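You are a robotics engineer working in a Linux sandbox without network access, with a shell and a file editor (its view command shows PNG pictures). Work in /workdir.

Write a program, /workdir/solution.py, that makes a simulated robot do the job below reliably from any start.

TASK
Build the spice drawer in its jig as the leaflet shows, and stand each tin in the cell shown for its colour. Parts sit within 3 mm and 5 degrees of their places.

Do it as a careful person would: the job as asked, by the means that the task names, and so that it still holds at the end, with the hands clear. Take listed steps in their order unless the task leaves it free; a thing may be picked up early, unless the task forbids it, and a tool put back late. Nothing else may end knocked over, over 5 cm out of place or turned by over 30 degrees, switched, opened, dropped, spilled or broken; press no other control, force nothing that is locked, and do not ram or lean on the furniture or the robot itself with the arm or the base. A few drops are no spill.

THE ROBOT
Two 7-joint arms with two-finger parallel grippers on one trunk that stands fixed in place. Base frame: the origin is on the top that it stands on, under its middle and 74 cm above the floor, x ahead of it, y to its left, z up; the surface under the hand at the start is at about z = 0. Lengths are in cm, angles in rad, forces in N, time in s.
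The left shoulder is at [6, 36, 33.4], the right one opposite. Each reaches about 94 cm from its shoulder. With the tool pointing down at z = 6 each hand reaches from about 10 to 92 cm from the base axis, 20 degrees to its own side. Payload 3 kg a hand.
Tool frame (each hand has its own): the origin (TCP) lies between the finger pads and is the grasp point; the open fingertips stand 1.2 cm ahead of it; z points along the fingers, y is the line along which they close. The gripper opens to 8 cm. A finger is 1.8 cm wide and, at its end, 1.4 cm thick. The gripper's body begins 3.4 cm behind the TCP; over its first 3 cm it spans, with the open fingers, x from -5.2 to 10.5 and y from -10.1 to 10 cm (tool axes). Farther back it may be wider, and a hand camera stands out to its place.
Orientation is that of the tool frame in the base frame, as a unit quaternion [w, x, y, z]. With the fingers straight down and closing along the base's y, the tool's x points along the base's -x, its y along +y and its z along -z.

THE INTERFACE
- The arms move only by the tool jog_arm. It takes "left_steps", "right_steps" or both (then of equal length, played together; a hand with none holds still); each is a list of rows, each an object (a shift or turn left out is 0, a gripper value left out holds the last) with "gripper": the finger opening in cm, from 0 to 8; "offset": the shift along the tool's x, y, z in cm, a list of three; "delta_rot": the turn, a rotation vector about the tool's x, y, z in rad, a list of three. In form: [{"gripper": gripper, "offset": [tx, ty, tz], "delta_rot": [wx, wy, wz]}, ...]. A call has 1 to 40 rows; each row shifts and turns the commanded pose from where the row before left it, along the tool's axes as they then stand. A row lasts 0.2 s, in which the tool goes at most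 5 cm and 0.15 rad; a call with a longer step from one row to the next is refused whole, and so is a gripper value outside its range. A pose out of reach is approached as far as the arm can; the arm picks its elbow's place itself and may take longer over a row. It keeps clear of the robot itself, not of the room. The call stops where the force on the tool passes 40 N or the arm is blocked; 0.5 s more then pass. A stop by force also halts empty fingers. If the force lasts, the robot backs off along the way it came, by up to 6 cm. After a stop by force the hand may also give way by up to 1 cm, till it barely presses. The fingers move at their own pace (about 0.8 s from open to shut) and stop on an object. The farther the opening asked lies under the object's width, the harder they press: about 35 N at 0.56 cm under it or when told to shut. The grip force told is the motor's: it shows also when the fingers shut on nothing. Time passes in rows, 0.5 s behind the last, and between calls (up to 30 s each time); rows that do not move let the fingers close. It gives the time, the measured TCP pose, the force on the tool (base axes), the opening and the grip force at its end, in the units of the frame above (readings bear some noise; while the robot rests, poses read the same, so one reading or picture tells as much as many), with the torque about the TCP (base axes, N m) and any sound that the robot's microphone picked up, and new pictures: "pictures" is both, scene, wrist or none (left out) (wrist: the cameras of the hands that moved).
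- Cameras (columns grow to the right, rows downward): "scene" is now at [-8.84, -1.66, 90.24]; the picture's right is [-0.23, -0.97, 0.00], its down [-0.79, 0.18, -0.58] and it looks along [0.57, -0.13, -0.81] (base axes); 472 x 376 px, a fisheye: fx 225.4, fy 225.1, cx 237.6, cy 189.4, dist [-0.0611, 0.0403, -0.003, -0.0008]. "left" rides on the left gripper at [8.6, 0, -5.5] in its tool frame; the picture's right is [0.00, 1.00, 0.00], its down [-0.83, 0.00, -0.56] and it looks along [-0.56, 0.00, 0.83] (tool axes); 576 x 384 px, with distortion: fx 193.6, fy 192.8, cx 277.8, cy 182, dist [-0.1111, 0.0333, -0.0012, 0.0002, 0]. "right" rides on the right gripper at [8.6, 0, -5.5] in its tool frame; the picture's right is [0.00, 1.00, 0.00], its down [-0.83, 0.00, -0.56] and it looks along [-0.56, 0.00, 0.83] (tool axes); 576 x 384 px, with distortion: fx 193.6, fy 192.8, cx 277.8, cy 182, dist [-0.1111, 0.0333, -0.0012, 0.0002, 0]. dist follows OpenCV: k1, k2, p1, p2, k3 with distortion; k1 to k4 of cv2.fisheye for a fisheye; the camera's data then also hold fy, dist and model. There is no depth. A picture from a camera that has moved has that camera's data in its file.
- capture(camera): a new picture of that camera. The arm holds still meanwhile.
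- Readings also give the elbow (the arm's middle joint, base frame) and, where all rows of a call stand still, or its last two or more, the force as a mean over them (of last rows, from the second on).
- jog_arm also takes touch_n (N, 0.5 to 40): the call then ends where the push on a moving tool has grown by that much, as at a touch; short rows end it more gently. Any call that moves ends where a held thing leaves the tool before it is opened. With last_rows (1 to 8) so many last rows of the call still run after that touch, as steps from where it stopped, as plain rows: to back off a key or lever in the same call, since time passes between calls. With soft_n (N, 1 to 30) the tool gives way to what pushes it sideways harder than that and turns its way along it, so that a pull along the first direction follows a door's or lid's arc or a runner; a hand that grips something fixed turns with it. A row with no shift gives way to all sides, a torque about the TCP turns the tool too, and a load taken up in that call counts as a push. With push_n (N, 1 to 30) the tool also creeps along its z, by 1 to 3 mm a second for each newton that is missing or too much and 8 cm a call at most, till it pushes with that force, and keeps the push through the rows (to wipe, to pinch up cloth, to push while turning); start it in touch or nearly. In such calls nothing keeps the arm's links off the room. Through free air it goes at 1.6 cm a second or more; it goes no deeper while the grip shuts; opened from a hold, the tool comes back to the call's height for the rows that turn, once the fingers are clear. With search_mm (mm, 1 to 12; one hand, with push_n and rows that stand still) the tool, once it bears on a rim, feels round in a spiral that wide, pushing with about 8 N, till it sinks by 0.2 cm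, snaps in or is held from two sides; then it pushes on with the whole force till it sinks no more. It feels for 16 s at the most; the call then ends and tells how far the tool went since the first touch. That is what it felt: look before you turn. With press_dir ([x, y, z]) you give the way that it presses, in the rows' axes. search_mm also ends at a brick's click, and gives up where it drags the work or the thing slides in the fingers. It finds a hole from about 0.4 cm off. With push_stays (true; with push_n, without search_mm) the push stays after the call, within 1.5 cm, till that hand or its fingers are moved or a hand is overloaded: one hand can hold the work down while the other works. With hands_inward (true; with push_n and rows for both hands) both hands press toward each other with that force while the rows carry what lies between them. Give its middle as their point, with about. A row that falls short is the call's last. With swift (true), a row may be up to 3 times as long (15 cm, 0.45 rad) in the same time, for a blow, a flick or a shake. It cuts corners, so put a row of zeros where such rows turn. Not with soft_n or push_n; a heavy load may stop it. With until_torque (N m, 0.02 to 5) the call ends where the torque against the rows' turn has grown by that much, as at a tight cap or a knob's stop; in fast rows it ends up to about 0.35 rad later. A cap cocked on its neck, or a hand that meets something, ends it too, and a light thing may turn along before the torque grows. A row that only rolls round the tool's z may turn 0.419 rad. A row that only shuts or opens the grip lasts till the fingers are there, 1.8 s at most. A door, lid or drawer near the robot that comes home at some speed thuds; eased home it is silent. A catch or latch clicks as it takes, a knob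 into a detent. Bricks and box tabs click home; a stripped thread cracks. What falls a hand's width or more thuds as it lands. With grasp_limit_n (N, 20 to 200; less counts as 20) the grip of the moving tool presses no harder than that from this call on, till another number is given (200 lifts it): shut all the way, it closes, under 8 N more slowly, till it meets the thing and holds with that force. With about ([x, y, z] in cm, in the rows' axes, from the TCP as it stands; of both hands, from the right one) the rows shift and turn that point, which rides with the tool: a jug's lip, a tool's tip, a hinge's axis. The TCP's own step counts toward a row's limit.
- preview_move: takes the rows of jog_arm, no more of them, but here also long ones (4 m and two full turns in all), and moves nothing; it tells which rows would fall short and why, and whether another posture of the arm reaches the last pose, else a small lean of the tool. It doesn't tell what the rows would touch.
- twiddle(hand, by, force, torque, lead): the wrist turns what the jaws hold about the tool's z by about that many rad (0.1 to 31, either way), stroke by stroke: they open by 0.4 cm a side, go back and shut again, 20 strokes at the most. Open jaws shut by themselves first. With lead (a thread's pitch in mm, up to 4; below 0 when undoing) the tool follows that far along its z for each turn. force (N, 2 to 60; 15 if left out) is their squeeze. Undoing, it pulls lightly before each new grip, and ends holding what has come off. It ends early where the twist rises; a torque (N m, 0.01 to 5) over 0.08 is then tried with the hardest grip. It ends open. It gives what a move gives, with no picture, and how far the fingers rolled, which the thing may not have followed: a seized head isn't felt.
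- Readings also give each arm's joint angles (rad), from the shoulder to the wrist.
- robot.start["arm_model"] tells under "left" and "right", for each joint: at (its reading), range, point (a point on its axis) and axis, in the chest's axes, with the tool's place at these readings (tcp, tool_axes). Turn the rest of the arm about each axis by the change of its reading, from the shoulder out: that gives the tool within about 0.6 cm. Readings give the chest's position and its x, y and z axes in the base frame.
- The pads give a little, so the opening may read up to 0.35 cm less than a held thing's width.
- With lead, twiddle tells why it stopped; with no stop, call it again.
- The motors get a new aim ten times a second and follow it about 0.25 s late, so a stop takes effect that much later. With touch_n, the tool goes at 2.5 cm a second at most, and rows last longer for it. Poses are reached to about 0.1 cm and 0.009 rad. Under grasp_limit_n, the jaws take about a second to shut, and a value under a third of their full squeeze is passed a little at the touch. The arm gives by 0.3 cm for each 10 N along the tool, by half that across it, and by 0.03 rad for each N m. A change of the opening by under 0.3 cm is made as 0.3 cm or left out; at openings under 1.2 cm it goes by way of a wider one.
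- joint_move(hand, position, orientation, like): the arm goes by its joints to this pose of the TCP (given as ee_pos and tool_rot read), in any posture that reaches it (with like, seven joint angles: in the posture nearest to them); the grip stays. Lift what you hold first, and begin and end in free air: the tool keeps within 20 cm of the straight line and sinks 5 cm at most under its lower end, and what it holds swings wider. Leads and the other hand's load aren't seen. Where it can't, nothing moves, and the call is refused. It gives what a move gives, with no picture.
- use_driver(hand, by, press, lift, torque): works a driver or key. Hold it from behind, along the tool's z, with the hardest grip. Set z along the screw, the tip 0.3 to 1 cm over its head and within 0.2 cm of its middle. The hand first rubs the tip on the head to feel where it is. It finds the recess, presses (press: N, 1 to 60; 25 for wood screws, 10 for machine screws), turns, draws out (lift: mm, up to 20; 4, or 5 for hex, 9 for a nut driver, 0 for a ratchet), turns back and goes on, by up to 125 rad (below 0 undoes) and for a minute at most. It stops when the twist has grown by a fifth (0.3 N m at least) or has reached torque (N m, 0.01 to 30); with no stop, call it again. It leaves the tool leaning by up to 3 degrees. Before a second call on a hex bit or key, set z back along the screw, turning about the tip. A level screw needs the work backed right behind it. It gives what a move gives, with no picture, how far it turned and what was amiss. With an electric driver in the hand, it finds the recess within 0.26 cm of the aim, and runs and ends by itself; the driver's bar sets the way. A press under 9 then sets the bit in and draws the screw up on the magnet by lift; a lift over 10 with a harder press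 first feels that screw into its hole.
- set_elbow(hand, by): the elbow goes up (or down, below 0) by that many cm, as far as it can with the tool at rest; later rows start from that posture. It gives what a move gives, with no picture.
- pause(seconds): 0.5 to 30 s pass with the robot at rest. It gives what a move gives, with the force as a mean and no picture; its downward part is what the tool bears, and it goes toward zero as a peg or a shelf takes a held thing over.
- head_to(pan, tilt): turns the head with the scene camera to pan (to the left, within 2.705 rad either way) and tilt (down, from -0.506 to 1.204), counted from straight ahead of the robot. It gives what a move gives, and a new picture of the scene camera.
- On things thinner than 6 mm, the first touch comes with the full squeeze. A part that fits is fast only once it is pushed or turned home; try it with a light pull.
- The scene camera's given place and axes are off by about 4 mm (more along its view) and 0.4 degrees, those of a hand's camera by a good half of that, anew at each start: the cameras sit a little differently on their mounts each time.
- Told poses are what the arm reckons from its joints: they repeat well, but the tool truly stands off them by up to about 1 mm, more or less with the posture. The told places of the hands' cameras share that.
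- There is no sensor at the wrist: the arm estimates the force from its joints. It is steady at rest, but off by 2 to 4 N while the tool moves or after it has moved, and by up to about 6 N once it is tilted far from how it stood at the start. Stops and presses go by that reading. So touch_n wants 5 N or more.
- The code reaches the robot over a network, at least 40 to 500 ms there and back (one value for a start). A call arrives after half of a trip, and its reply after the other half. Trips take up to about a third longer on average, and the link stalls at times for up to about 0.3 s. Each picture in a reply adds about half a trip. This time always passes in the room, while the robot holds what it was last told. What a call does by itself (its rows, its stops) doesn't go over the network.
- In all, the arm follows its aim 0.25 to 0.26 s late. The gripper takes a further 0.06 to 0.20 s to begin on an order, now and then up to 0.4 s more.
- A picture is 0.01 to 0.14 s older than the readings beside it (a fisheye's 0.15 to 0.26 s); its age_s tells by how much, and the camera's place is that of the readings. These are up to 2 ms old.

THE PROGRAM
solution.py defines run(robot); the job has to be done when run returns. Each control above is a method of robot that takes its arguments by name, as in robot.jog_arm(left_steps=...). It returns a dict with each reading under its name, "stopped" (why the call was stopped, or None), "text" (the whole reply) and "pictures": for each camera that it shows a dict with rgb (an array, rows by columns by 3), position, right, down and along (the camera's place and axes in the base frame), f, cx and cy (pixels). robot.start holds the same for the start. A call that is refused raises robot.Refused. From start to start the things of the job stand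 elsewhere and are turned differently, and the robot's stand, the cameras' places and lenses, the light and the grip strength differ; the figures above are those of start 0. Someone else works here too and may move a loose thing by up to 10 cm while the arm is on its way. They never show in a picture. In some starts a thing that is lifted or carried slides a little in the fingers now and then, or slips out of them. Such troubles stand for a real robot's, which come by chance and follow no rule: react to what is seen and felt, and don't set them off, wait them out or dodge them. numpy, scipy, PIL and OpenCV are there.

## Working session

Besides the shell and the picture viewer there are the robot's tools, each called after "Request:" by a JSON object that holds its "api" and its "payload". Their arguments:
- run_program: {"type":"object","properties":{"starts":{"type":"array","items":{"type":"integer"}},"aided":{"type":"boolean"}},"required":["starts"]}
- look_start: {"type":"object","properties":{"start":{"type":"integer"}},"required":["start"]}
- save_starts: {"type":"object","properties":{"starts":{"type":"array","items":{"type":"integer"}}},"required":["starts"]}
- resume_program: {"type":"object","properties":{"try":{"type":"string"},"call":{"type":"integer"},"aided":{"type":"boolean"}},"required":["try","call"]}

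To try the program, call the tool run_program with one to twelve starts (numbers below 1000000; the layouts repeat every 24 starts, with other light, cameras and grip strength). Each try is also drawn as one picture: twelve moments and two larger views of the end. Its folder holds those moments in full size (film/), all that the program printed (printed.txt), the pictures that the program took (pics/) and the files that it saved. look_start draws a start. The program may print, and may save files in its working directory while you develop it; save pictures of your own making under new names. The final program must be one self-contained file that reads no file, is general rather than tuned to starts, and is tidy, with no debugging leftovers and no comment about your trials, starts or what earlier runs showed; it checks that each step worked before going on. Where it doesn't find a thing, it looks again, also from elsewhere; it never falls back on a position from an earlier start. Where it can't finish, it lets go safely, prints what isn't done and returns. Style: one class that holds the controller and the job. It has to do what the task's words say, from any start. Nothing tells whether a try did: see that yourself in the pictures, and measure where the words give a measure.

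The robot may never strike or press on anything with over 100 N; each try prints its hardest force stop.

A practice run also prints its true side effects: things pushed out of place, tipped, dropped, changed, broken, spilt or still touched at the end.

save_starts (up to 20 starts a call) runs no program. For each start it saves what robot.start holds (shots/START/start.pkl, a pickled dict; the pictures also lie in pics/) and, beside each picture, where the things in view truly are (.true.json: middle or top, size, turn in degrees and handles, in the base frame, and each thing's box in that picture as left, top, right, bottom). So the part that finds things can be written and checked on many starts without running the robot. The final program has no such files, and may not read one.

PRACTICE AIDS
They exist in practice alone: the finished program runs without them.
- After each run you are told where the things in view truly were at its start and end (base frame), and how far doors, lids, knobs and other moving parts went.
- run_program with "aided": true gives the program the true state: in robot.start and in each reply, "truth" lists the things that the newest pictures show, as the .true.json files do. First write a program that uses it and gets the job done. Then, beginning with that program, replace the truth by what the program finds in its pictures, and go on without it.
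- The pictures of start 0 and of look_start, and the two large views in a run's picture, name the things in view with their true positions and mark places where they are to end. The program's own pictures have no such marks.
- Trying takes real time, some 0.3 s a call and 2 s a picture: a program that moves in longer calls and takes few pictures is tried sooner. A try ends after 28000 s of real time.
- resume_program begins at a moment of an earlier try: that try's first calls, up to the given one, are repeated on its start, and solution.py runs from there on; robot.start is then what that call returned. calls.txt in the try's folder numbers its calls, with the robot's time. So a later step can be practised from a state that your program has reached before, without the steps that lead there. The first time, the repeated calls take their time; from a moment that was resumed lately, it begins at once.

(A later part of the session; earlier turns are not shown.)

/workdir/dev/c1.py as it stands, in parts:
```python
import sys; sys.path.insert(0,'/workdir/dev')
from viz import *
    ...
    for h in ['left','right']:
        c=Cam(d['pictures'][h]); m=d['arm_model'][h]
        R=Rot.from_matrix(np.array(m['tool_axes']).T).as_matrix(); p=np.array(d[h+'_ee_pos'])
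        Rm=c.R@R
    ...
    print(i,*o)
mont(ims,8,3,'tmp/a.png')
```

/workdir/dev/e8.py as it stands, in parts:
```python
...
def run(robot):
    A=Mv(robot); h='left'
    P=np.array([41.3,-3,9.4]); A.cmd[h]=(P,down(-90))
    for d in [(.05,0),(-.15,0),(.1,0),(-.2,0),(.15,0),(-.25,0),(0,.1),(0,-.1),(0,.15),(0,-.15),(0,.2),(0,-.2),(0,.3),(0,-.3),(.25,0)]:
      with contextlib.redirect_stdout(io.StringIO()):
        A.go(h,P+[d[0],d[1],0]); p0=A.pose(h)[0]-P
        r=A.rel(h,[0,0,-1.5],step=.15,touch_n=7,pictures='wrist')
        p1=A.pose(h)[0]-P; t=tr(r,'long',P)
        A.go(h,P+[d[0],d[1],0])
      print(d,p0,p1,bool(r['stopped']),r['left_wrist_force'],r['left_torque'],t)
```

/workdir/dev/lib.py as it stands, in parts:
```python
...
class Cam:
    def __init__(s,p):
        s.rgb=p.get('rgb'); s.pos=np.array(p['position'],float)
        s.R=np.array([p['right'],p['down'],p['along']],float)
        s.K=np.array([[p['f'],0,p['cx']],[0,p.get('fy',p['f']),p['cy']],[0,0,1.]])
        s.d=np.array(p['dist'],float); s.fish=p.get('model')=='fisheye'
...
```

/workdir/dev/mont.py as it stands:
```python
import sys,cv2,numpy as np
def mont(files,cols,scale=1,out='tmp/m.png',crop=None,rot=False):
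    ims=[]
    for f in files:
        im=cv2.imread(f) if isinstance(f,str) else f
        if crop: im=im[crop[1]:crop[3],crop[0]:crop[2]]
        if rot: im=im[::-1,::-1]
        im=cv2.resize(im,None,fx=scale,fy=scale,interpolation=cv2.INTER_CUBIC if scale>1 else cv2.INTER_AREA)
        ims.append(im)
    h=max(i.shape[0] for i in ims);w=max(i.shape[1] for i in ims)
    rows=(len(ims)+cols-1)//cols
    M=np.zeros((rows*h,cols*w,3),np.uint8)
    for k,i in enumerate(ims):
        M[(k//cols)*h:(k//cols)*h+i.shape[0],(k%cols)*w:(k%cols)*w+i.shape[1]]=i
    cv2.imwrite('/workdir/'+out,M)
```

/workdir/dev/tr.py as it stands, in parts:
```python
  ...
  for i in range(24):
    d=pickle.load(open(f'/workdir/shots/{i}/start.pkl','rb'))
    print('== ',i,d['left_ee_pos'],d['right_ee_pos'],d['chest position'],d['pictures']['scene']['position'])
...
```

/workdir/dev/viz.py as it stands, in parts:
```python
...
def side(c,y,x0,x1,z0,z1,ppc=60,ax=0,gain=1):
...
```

```bash
mkdir -p /workdir/src && cd /workdir && cat > src/a_head.py <<'E'
"""Build the spice drawer in its jig and stand the tins in their cells. Lengths in cm, angles in rad."""
import itertools

import cv2
import numpy as np
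from scipy.ndimage import gaussian_filter1d, maximum_filter
from scipy.optimize import linear_sum_assignment
from scipy.spatial import cKDTree
from scipy.spatial.transform import Rotation


# ---------------------------------------------------------------- poses (4 x 4 matrices)

def pose(place=(0, 0, 0), turn=(0, 0, 0)):
    T = np.eye(4)
    T[:3, :3] = cv2.Rodrigues(np.array(turn, float))[0]
    T[:3, 3] = place
    return T


def inverse(T):
    S = np.eye(4)
    S[:3, :3] = T[:3, :3].T
    S[:3, 3] = -T[:3, :3].T @ T[:3, 3]
    return S


def carry(T, points):
    return np.asarray(points, float) @ T[:3, :3].T + T[:3, 3]


def turn_of(T):
    return Rotation.from_matrix(T[:3, :3]).as_rotvec()


def yaw_of(T):
    return float(np.arctan2(-T[0, 1], T[1, 1]))


def wrap(angle):
    return (angle + np.pi) % (2 * np.pi) - np.pi


def downward(place=(0, 0, 0), yaw=0.0, pitch=0.0):
    """Tool pose with the fingers down; a positive pitch tips them away from the camera's side."""
    return pose(place, (0, 0, yaw)) @ pose(turn=(0, np.pi - pitch, 0))


def shifted(T, by):
    return pose(by) @ T

E
cat > src/b_vision.py <<'E'

# ---------------------------------------------------------------- fitting models to pictures

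class Shape:
    """Boxes (x0, x1, y0, y1, z0, z1) less some cuts: its solid blocks, and points along its edges."""

    def __init__(self, solids, cuts=(), vague=(), spacing=0.2):
        solids, cuts, vague = (np.sort(np.array(b, float).reshape(-1, 3, 2)) for b in (solids, cuts, vague))
        planes = [np.unique(np.r_[solids, cuts][:, a].round(3)) for a in range(3)]
        centres = np.stack(np.meshgrid(*[(p[1:] + p[:-1]) / 2 for p in planes], indexing='ij'), -1)
        full = self.within(centres, solids) & ~self.within(centres, cuts)
        self.blocks = self.merge(full, planes)
        points, axes, lines = [], [], []
        for a in range(3):
            b, c = (a + 1) % 3, (a + 2) % 3
            cells = np.pad(full, 1).transpose(a, b, c)[1:-1].astype(int)
            corner = (cells[:, 1:, 1:] + cells[:, :-1, 1:] + cells[:, 1:, :-1] + cells[:, :-1, :-1]) % 2 == 1
            for j, k in zip(*np.nonzero(corner.any(0))):
                ends = np.flatnonzero(np.diff(np.r_[0, corner[:, j, k], 0]))
                for low, high in planes[a][ends].reshape(-1, 2):
                    count = max(1, int((high - low) / spacing) - 1)
                    p = np.empty((count, 3))
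                    p[:, a] = (low + high) / 2 + (np.arange(count) - (count - 1) / 2) * spacing
                    p[:, b], p[:, c] = planes[b][j], planes[c][k]
                    points.append(p)
                    axes.append(np.tile(np.eye(3)[a], (count, 1)))
                    lines.append(np.full(count, len(lines)))
        self.points, self.axes, self.lines = map(np.concatenate, (points, axes, lines))
        self.crisp = ~self.within(self.points, vague)

    @staticmethod
    def within(points, boxes):
        p = points[..., None, :]
        return ((p > boxes[:, :, 0]) & (p < boxes[:, :, 1])).all(-1).any(-1)

    @staticmethod
    def merge(full, planes):
        left, blocks = full.copy(), []
        while left.any():
            low = np.argwhere(left)[0]
            high = low + 1
            for a in range(3):
                while high[a] < full.shape[a]:
                    high[a] += 1
                    if not full[tuple(map(slice, low, high))].all():
                        high[a] -= 1
                        break
            left[tuple(map(slice, low, high))] = False
            blocks.append([(planes[a][low[a]], planes[a][high[a]]) for a in range(3)])
        return np.array(blocks)


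class Play:
    """How far a frame stands off its supposed pose (shift, turn), and how far it may."""

    def __init__(self, sigma=0.0):
        self.off = np.zeros(6)
        self.sigma = np.zeros(6) + sigma
        self.error = self.sigma.copy()


class Frame:
    """A pose under a parent frame, with some play and perhaps a shape."""

    def __init__(self, local, parent=None, play=None, shape=None):
        self.local, self.parent, self.play, self.shape = local, parent, play or Play(), shape

    def relative(self):
        return self.local @ pose(self.play.off[:3], self.play.off[3:])

    def world(self):
        return self.parent.world() @ self.relative() if self.parent else self.relative()

    def chain(self):
        return [self] + (self.parent.chain() if self.parent else [])

    def hides(self, eye, points):
        """Which of the points the shape hides from the eye."""
        back = inverse(self.world())
        eye = carry(back, eye)
        way = carry(back, points) - eye
        way[np.abs(way) < 1e-9] = 1e-9
        slabs = (self.shape.blocks + [0.01, -0.01] - eye[:, None])[None] / way[:, None, :, None]
        enter, leave = slabs.min(-1).max(-1), slabs.max(-1).min(-1)
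        return ((enter < leave) & (leave > 0) & (enter < 1)).any(1)


class View:
    """A picture, its camera, the bodies it is matched to and those that only stand in the way."""

    def __init__(self, picture, camera):
        self.camera, self.bodies, self.screens = camera, [], []
        self.rgb = picture['rgb'].astype(np.float32)
        self.focal = np.array([picture['f'], picture.get('fy', picture['f'])])
        self.centre = np.array([picture['cx'], picture['cy']])
        self.dist = np.array(picture['dist'], float)
        self.fisheye = picture.get('model') == 'fisheye'

    @staticmethod
    def told_pose(picture):
        T = pose(picture['position'])
        T[:3, :3] = Rotation.from_matrix(np.c_[picture['right'], picture['down'], picture['along']]).as_matrix()
        return T

    def eye(self):
        return self.camera.world()[:3, 3]

    def project(self, points):
        x, y, z = np.moveaxis(carry(inverse(self.camera.world()), points), -1, 0)
        if self.fisheye:
            r = np.hypot(x, y) + 1e-9
            angle = np.minimum(np.arctan2(r, z), 1.5)
            gain = angle * np.polyval(np.r_[self.dist[::-1], 1], angle ** 2) / r
            return np.stack([x * gain, y * gain], -1) * self.focal + self.centre
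        k1, k2, p1, p2, k3 = self.dist
        z = np.maximum(z, 0.2 * np.hypot(x, y) + 1e-6)
        x, y = x / z, y / z
        r2 = x * x + y * y
        gain = 1 + r2 * (k1 + r2 * (k2 + r2 * k3))
        return np.stack([x * gain + 2 * p1 * x * y + p2 * (r2 + 2 * x * x),
                         y * gain + 2 * p2 * x * y + p1 * (r2 + 2 * y * y)], -1) * self.focal + self.centre

    def sample(self, pixels, image=None):
        """The picture's values at pixels of any array shape."""
        image = self.rgb if image is None else image
        flat = pixels.reshape(-1, 2).astype(np.float32)
        grid = np.pad(flat, ((0, 1024 - len(flat) % 1024), (0, 0))).reshape(-1, 1024, 2)
        values = cv2.remap(image, grid, None, cv2.INTER_LINEAR, borderMode=cv2.BORDER_REPLICATE)
        return values.reshape(grid.shape[0] * 1024, -1)[:len(flat)].reshape(*pixels.shape[:-1], -1)

    def frames(self, pixels, border=4):
        """Which pixels lie inside the picture."""
        inside = ((pixels > border) & (pixels < np.array(self.rgb.shape[1::-1]) - 1 - border)).all(-1)
        if self.fisheye:
            inside &= np.linalg.norm((pixels - self.centre) / self.focal, axis=-1) < 0.98
        return inside

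    def sees(self, points, blockers=None):
        seen, eye = self.frames(self.project(points)), self.eye()
        for body in self.bodies + self.screens if blockers is None else blockers:
            seen[seen] = ~body.hides(eye, points[seen])
        return seen

    def edges(self, gap=2.5, pitch=5):
        """Per body the edge points in sight that no like edge runs close to: points, directions, line numbers."""
        found = []
        for body in self.bodies:
            T, shape = body.world(), body.shape
            points = carry(T, shape.points)
            index = np.flatnonzero(self.sees(points))
            pixels = self.project(points[index])
            along = self.project(points[index] + 0.01 * shape.axes[index] @ T[:3, :3].T) - pixels
            length = np.linalg.norm(along, axis=1) + 1e-9
            broadside = length * np.linalg.norm(points[index] - self.eye(), axis=1) > 0.003 * self.focal[0]
            found.append((index, pixels, along / length[:, None], broadside))
        pixels, along = (np.concatenate([f[i] for f in found]) for i in (1, 2))
        i, j = cKDTree(pixels).query_pairs(gap + 2.5, output_type='ndarray').T
        step = pixels[j] - pixels[i]
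        apart = np.abs(step[:, 0] * along[i, 1] - step[:, 1] * along[i, 0])
        close = (apart > 0.7) & (apart < gap) & (np.abs((along[i] * along[j]).sum(1)) > 0.9)
        alone = ~np.isin(np.arange(len(pixels)), np.r_[i[close], j[close]])
        result = []
        for body, (index, pixels, _, broadside) in zip(self.bodies, found):
            keep, alone = alone[:len(index)] & broadside & body.shape.crisp[index], alone[len(index):]
            index = index[keep]
            index = index[np.unique(np.c_[body.shape.lines[index], pixels[keep] // pitch], axis=0,
                                    return_index=True)[1]]
            result.append((body.shape.points[index], body.shape.axes[index], body.shape.lines[index]))
        return result

    def normals(self, points, axes):
        pixels = self.project(points)
        along = self.project(points + 0.01 * axes) - pixels
        along /= np.linalg.norm(along, axis=-1, keepdims=True) + 1e-12
        return pixels, along[..., ::-1] * [1, -1]

    def snap(self, pixels, normals, reach):
        """The offset along each normal to the likeliest colour step, and how far to trust it (0 to 1)."""
        steps = np.arange(-reach - 3, reach + 3.01, 0.5)
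        across = pixels[:, None, None] + normals[:, None, None] * steps[:, None, None]
        strip = self.sample(across + normals[:, None, None, ::-1] * [1, -1] * np.array([-1.5, 0, 1.5])[:, None]).mean(2)
        slope = 2 * np.linalg.norm(gaussian_filter1d(strip, 1.6, axis=1, order=1, mode='nearest'), axis=-1)
        clear = slope / (0.025 * strip.mean((1, 2)) + 1.5)[:, None]
        peak = (slope >= np.roll(slope, 1, 1)) & (slope >= np.roll(slope, -1, 1)) & (np.abs(steps) <= reach)
        best = (peak * np.sqrt(clear) * np.exp(-(steps / reach) ** 2)).argmax(1).clip(1, len(steps) - 2)
        row = np.arange(len(pixels))
        before, top, after = (slope[row, best + k] for k in (-1, 0, 1))
        offset = steps[best] + 0.25 * ((after - before) / np.maximum(2 * top - before - after, 1e-6)).clip(-1, 1)
        return offset, peak[row, best] * ((clear[row, best] - 0.6) / 2).clip(0, 1)

    def slopes(self, blur):
        """The picture's colour gradients, in units of what shows as a clear edge."""
        image = cv2.GaussianBlur(self.rgb, (0, 0), blur)
        unit = (0.025 * cv2.GaussianBlur(image.mean(-1), (0, 0), 3) + 1.5)[..., None] * 8 / max(blur, 1)
        return [cv2.Sobel(image, cv2.CV_32F, a, 1 - a) / unit for a in (1, 0)]

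    def support(self, points, axes, slopes):
        """For each edge point how clearly the picture shows an edge there that runs its way (0 to 1)."""
        pixels, normals = self.normals(points, axes)
        du, dv = (self.sample(pixels, s) for s in slopes)
        across = np.linalg.norm(du * normals[..., :1] + dv * normals[..., 1:], axis=-1)
        along = np.linalg.norm(du * normals[..., 1:] - dv * normals[..., :1], axis=-1)
        return self.frames(pixels) * np.maximum(across - 1.5 * along, 0) / (across + 2)


def fit(views, plays, reaches=(6, 4, 3, 2)):
    """Adjust the plays till the bodies' edges lie on those in the views. Gives each shape's share of found edges."""
    slots = {play: slice(6 * k, 6 * k + 6) for k, play in enumerate(plays)}
    prior = np.concatenate([np.maximum(play.sigma, 1e-6) for play in plays]) ** -2.0
    for reach in reaches:
        matches = []
        for view in views:
            for body, (points, axes, lines) in zip(view.bodies, view.edges()):
                if len(points):
                    T = body.world()
                    pixels, normals = view.normals(carry(T, points), axes @ T[:3, :3].T)
                    offset, trust = view.snap(pixels, normals, reach)
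                    crowd = 1 + np.bincount(lines)[lines] / 6
                    matches.append((view, body, points, pixels + normals * offset[:, None], normals, trust, crowd))
        for _ in range(4):
            H = np.diag(prior)
            g = -prior * np.concatenate([play.off for play in plays])
            hits = {}
            for view, body, points, goals, normals, trust, crowd in matches:
                points = carry(body.world(), points)
                pixels = view.project(points)
                miss = ((goals - pixels) * normals).sum(1)
                rate = ((view.project(points + 0.001 * np.eye(3)[:, None]) - pixels) * normals).sum(-1).T / 0.001
                J = np.zeros((len(points), len(prior)))
                for sign, chain in ((1, body.chain()), (-1, view.camera.chain())):
                    for frame in (f for f in chain if f.play in slots):
                        T = frame.world()
                        J[:, slots[frame.play]] += sign * np.c_[
                            rate @ T[:3, :3] @ pose(turn=-frame.play.off[3:])[:3, :3],
                            np.cross(points - T[:3, 3], rate) @ T[:3, :3]]
                weight = trust / crowd / (1 + (miss / (0.35 * reach)) ** 2) / 0.7 ** 2
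                H += J.T @ (J * weight[:, None])
                g += J.T @ (weight * miss)
                hits.setdefault(body.shape, []).append((np.abs(miss) < 1.2) & (trust > 0.15))
            step = np.linalg.solve(H, g)
            for play in plays:
                play.off += step[slots[play]]
    spread = np.sqrt(np.diag(np.linalg.inv(H)))
    for play in plays:
        play.error = spread[slots[play]]
    return {shape: float(np.concatenate(hit).mean()) for shape, hit in hits.items()}

E
cat > src/c_kit.py <<'E'

# ---------------------------------------------------------------- the kit
# The jig's frame lies on the table under the middle of the drawer front's inner face.
# A board's frame lies in the middle of its lower edge, with x along it.

def mirrored(*boxes):
    return list(boxes) + [(x0, x1, -y1, -y0, z0, z1) for x0, x1, y0, y1, z0, z1 in boxes]


def side_shape(inner):
    return Shape([(-9.6, 10.4, -0.6, 0.6, 0, 5.2), (-10.4, -9.6, -0.3, 0.3, 0, 5.2)],
                 [(x - 0.37, x + 0.37, 0.05 * inner, 0.6 * inner, 0, 5.2) for x in (-4.3, 1.7, 8.0)],
                 vague=[(7.4, 8.6, -1, 1, -1, 6), (-11, -9.61, -1, 1, -1, 6)])


FLOOR, FRONT_TOP = 0.8, 8.0
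JIG = Shape([(0, 18.2, -15.9, 15.9, 0, FLOOR), (-1.6, 0, -17.5, 17.5, 0, FRONT_TOP)],
            mirrored((-0.85, 0, 14.95, 15.65, FLOOR, FRONT_TOP)))
FACE = Shape([(-2.1, -1.6, -17.5, 17.5, 0, FRONT_TOP)])
LEFT_SIDE, RIGHT_SIDE = side_shape(-1), side_shape(1)
BACK = Shape([(-14.7, 14.7, -0.6, 0.6, 0, 5.2), (-15.25, 15.25, -0.3, 0.3, 0, 5.2)],
             [(x - 0.37, x + 0.37, -0.6, -0.05, 0, 5.2) for x in (-9, -3, 3, 9)],
             vague=[(14.6, 16, -1, 1, -1, 6), (-16, -14.6, -1, 1, -1, 6)])
LONG = Shape([(-15.25, 15.25, -0.3, 0.3, 0, 3.6)], [(x - 0.37, x + 0.37, -0.3, 0.3, 1.8, 3.6) for x in (-9, -3, 3, 9)])
SHORT = Shape([(-6.7, 6.7, -0.3, 0.3, 0, 3.6)], [(x - 0.37, x + 0.37, -0.3, 0.3, 0, 1.8) for x in (-5.3, 0.7)])
RACK = Shape([(-9, 23, y - 0.5, y + 0.5, 0, 2) for y in np.arange(19.65, 46, 3.7)])


def gripper_shape(opening):
    """What of the hand shows in its own camera, a little enlarged, in the tool's frame."""
    half = opening / 2
    return Shape([(-3.4, 3.4, -10.2, 10.2, -9, -3.3)] + mirrored(
        (-1.1, 1.1, half - 0.1, half + 1.6, -1.2, 1.4), (-1.25, 1.25, half + 0.2, half + 2.3, -2.2, -1.2),
        (-1.25, 1.25, half + 0.2, half + 2.9, -3.3, -2.2)), spacing=50)

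E
cat > dev/ft.py <<'E'
import sys,glob,json,os,pickle; sys.path.insert(0,'/workdir/dev')
src=''.join(open(f).read() for f in sorted(glob.glob('/workdir/src/[a-z]_*.py')))
exec(compile(src,'src','exec'))
from mont import mont
np.set_printoptions(precision=3,suppress=True,linewidth=170)
def load(f):
    f=f.replace('.png','').replace('.json','')
    p=json.load(open(f+'.json')); p['rgb']=cv2.imread(f+'.png')[...,::-1].copy()
    return p
def start(i): return pickle.load(open(f'/workdir/shots/{i}/start.pkl','rb'))
def told_mount(d,h):
    T=pose(d[h+'_ee_pos']); T[:3,:3]=Rotation.from_matrix(np.array(d['arm_model'][h]['tool_axes']).T).as_matrix()
    return inverse(T)@View.told_pose(d['pictures'][h])
def handview(f,M,mp,w,sig=(.04,.04,.04,.001,.001,.001)):
    p=load(f); tool=Frame(View.told_pose(p)@inverse(M),play=Play(sig),shape=gripper_shape(w))
    v=View(p,Frame(M,tool,mp)); v.tool=tool; v.screens=[tool]; v.name=f
    return v
def overlay(v,s=2,reach=3,rot=True):
    im=cv2.resize(np.clip(v.rgb,0,255).astype(np.uint8)[...,::-1],None,fx=s,fy=s,interpolation=cv2.INTER_CUBIC)
    for b,(P,A,L) in zip(v.bodies,v.edges()):
        if not len(P): continue
        T=b.world(); px,n=v.normals(carry(T,P),A@T[:3,:3].T); o,t=v.snap(px,n,reach)
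        for a,nn,oo,tt in zip(px,n,o,t):
            c=(0,255,0) if abs(oo)<1.2 and tt>.15 else (0,0,255) if tt>.15 else (255,0,0)
            f=lambda q:tuple(int(round(x*16)) for x in (q+.5)*s-.5)
            cv2.circle(im,f(a),18,c,-1,cv2.LINE_AA,4)
            if tt>.15: cv2.line(im,f(a),f(a+nn*oo),(0,255,255),1,cv2.LINE_AA,4)
    return im[::-1,::-1].copy() if rot and not v.fisheye else im
def edge_table(views,shape,reach=4,minn=8):
    D={}
    for v in views:
        for b,(P,A,L) in zip(v.bodies,v.edges()):
            if b.shape is not shape or not len(P): continue
            T=b.world(); W=carry(T,P); px,n=v.normals(W,A@T[:3,:3].T); o,t=v.snap(px,n,reach)
            rate=((v.project(W+0.001*np.eye(3)[:,None])-px)*n).sum(-1).T/0.001@T[:3,:3]
            for k in range(len(P)):
                if t[k]>.2: D.setdefault(L[k],[]).append(np.r_[rate[k],o[k],t[k]])
    for l,r in sorted(D.items()):
        r=np.array(r)
        if len(r)<minn: continue
        x=np.zeros(3)
        for _ in range(8):
            w=r[:,4]/(1+((r[:,3]-r[:,:3]@x)/.7)**2); H=r[:,:3].T@(r[:,:3]*w[:,None])+np.eye(3)*60; x=np.linalg.solve(H,r[:,:3].T@(w*r[:,3]))
        P=shape.points[shape.lines==l]
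        print('xyz'[shape.axes[shape.lines==l][0].argmax()],np.round(P.mean(0),2),len(r),'shift',np.round(x,2),'sd',np.round(np.sqrt(np.diag(np.linalg.inv(H))),2),'mad %.2f'%np.median(np.abs(r[:,3]-r[:,:3]@x)))
E
cat > dev/f1.py <<'E'
from ft import *
import time
d=start(6); M=told_mount(d,'left'); mp=Play((.2,.2,.2,.004,.004,.004))
jig=Frame(pose((30,-3,0)),play=Play((1,1,0.0,0,0,.01)),shape=JIG); face=Frame(np.eye(4),jig,shape=FACE)
V=[handview(f'runs/004_start6/pics/{n:03d}_left',M,mp,8) for n in [3,5,6,7,9,10,11,13,14,16,17,18,20]]
for v in V: v.bodies=[jig,face]
t=time.time(); print(fit(V,[mp,jig.play]+[v.tool.play for v in V],(8,6,4,3,2)).values(),time.time()-t)
print(mp.off,mp.error,jig.play.off,jig.play.error)
for v in V: print(v.tool.local[:3,3],v.tool.play.off*[1,1,1,1000,1000,1000])
edge_table(V,JIG); edge_table(V,FACE)
mont([overlay(V[i],1.5) for i in (0,2,4,8)],2,1,'tmp/a.png')
E
python dev/f1.py
```

```text
dict_values([0.9316270566727605, 0.8565022421524664]) 0.7848222255706787
[ 0.127  0.054  0.243 -0.002  0.002  0.001] [0.019 0.021 0.015 0.001 0.001 0.001] [ 0.207 -0.004  0.    -0.    -0.    -0.001] [0.018 0.018 0.    0.    0.    0.001]
[42.452 -3.726 15.515] [-0.047 -0.009 -0.03   0.066 -0.143  0.722]
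[35.498 10.925  6.312] [-0.013  0.014 -0.01  -0.188 -0.03  -0.185]
[33.882 10.938  5.613] [ 0.029 -0.009 -0.02   0.041  0.038 -0.789]
[49.498 11.06   4.012] [ 0.04   0.02   0.033 -0.277  0.084  0.31 ]
[39.097 10.919  5.343] [-0.038  0.002 -0.006 -0.221  0.173  0.689]
[ 33.823 -18.512   5.49 ] [ 0.003 -0.014  0.003 -0.468 -0.26   0.402]
[ 49.511 -18.458   4.138] [ 0.067 -0.003  0.059  0.323  0.125 -0.348]
[ 39.071 -18.51    5.497] [-0.052  0.     0.001  0.214  0.196  0.365]
[37.156 -9.023 15.517] [ 0.001  0.052 -0.005 -0.033  0.011 -0.096]
[ 29.17  -18.763   6.513] [ 0.008  0.063  0.041 -0.175 -0.234  0.231]
[ 32.108 -18.879   6.149] [ 0.024 -0.046  0.003 -0.552 -0.036  0.506]
[ 32.112 -16.872   6.45 ] [-0.049 -0.055 -0.037  1.125 -0.16  -0.511]
[29.155  7.318  6.526] [ 0.022 -0.01  -0.026  0.007  0.102 -1.312]
x [ -0.8 -17.5   8. ] 18 shift [0.   0.01 0.01] sd [0.13 0.02 0.05] mad 0.12
x [  9.1 -15.9   0.8] 271 shift [-0.   -0.01 -0.1 ] sd [0.13 0.01 0.02] mad 0.30
x [ -0.42 -15.65   8.  ] 10 shift [0.   0.   0.02] sd [0.13 0.03 0.03] mad 0.14
x [ -0.42 -14.95   8.  ] 12 shift [ 0.   -0.01  0.06] sd [0.13 0.02 0.03] mad 0.37
x [-0.42 14.95  8.  ] 15 shift [-0.    0.01 -0.  ] sd [0.13 0.01 0.03] mad 0.18
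x [-0.42 15.65  8.  ] 12 shift [0.   0.   0.01] sd [0.13 0.01 0.04] mad 0.09
x [ 9.1 15.9  0.8] 170 shift [-0.   0.  -0.2] sd [0.13 0.01 0.04] mad 0.30
x [-0.8 17.5  8. ] 32 shift [-0.  0.  0.] sd [0.13 0.01 0.02] mad 0.10
y [  0.  -16.7   0. ] 10 shift [0.01 0.   0.  ] sd [0.04 0.13 0.11] mad 0.19
y [ 0.  -0.   0.8] 302 shift [ 0.03 -0.   -0.11] sd [0.01 0.13 0.04] mad 0.18
y [18.2 -0.   0.8] 341 shift [ 0.08  0.   -0.06] sd [0.01 0.13 0.01] mad 0.26
y [-1.6 -0.   8. ] 617 shift [-0.01  0.   -0.  ] sd [0.   0.13 0.  ] mad 0.26
y [ -0.85 -15.3    8.  ] 10 shift [0.03 0.   0.  ] sd [0.02 0.13 0.03] mad 0.33
y [-0.85 15.3   8.  ] 10 shift [0.02 0.   0.01] sd [0.01 0.13 0.03] mad 0.26
y [  0.   -16.57   8.  ] 24 shift [ 0.01 -0.    0.  ] sd [0.01 0.13 0.01] mad 0.08
y [ 0. -0.  8.] 464 shift [-0.01  0.    0.01] sd [0.   0.13 0.  ] mad 0.21
y [ 0.   16.58  8.  ] 28 shift [0.   0.   0.02] sd [0.01 0.13 0.01] mad 0.15
z [ -0.85 -15.65   4.4 ] 12 shift [ 0.03 -0.   -0.  ] sd [0.03 0.03 0.13] mad 0.32
z [-0.85 15.65  4.4 ] 18 shift [-0.02 -0.01 -0.  ] sd [0.07 0.02 0.13] mad 0.29
z [  0.  -17.5   4. ] 69 shift [ 0.    0.02 -0.  ] sd [0.01 0.02 0.13] mad 0.17
z [  0.   -15.65   4.4 ] 66 shift [-0.01  0.02 -0.  ] sd [0.01 0.02 0.13] mad 0.17
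z [  0.   -14.95   4.4 ] 67 shift [-0.01 -0.02 -0.  ] sd [0.01 0.02 0.13] mad 0.22
z [ 0.   14.95  4.4 ] 35 shift [-0.03  0.01  0.  ] sd [0.02 0.02 0.13] mad 0.17
z [ 0.   15.65  4.4 ] 37 shift [-0.03  0.01 -0.  ] sd [0.02 0.01 0.13] mad 0.12
z [ 0.  17.5  4. ] 41 shift [-0.01 -0.04 -0.  ] sd [0.02 0.02 0.13] mad 0.12
y [-2.1 -0.   0. ] 131 shift [-0.02  0.    0.  ] sd [0.01 0.13 0.13] mad 0.12
y [-2.1 -0.   8. ] 557 shift [0.04 0.   0.  ] sd [0.   0.13 0.  ] mad 0.28
y [-1.6 -0.   8. ] 617 shift [-0.01  0.   -0.  ] sd [0.   0.13 0.  ] mad 0.26
z [-2.1 17.5  4. ] 15 shift [ 0.02 -0.01 -0.  ] sd [0.03 0.13 0.13] mad 0.13
```

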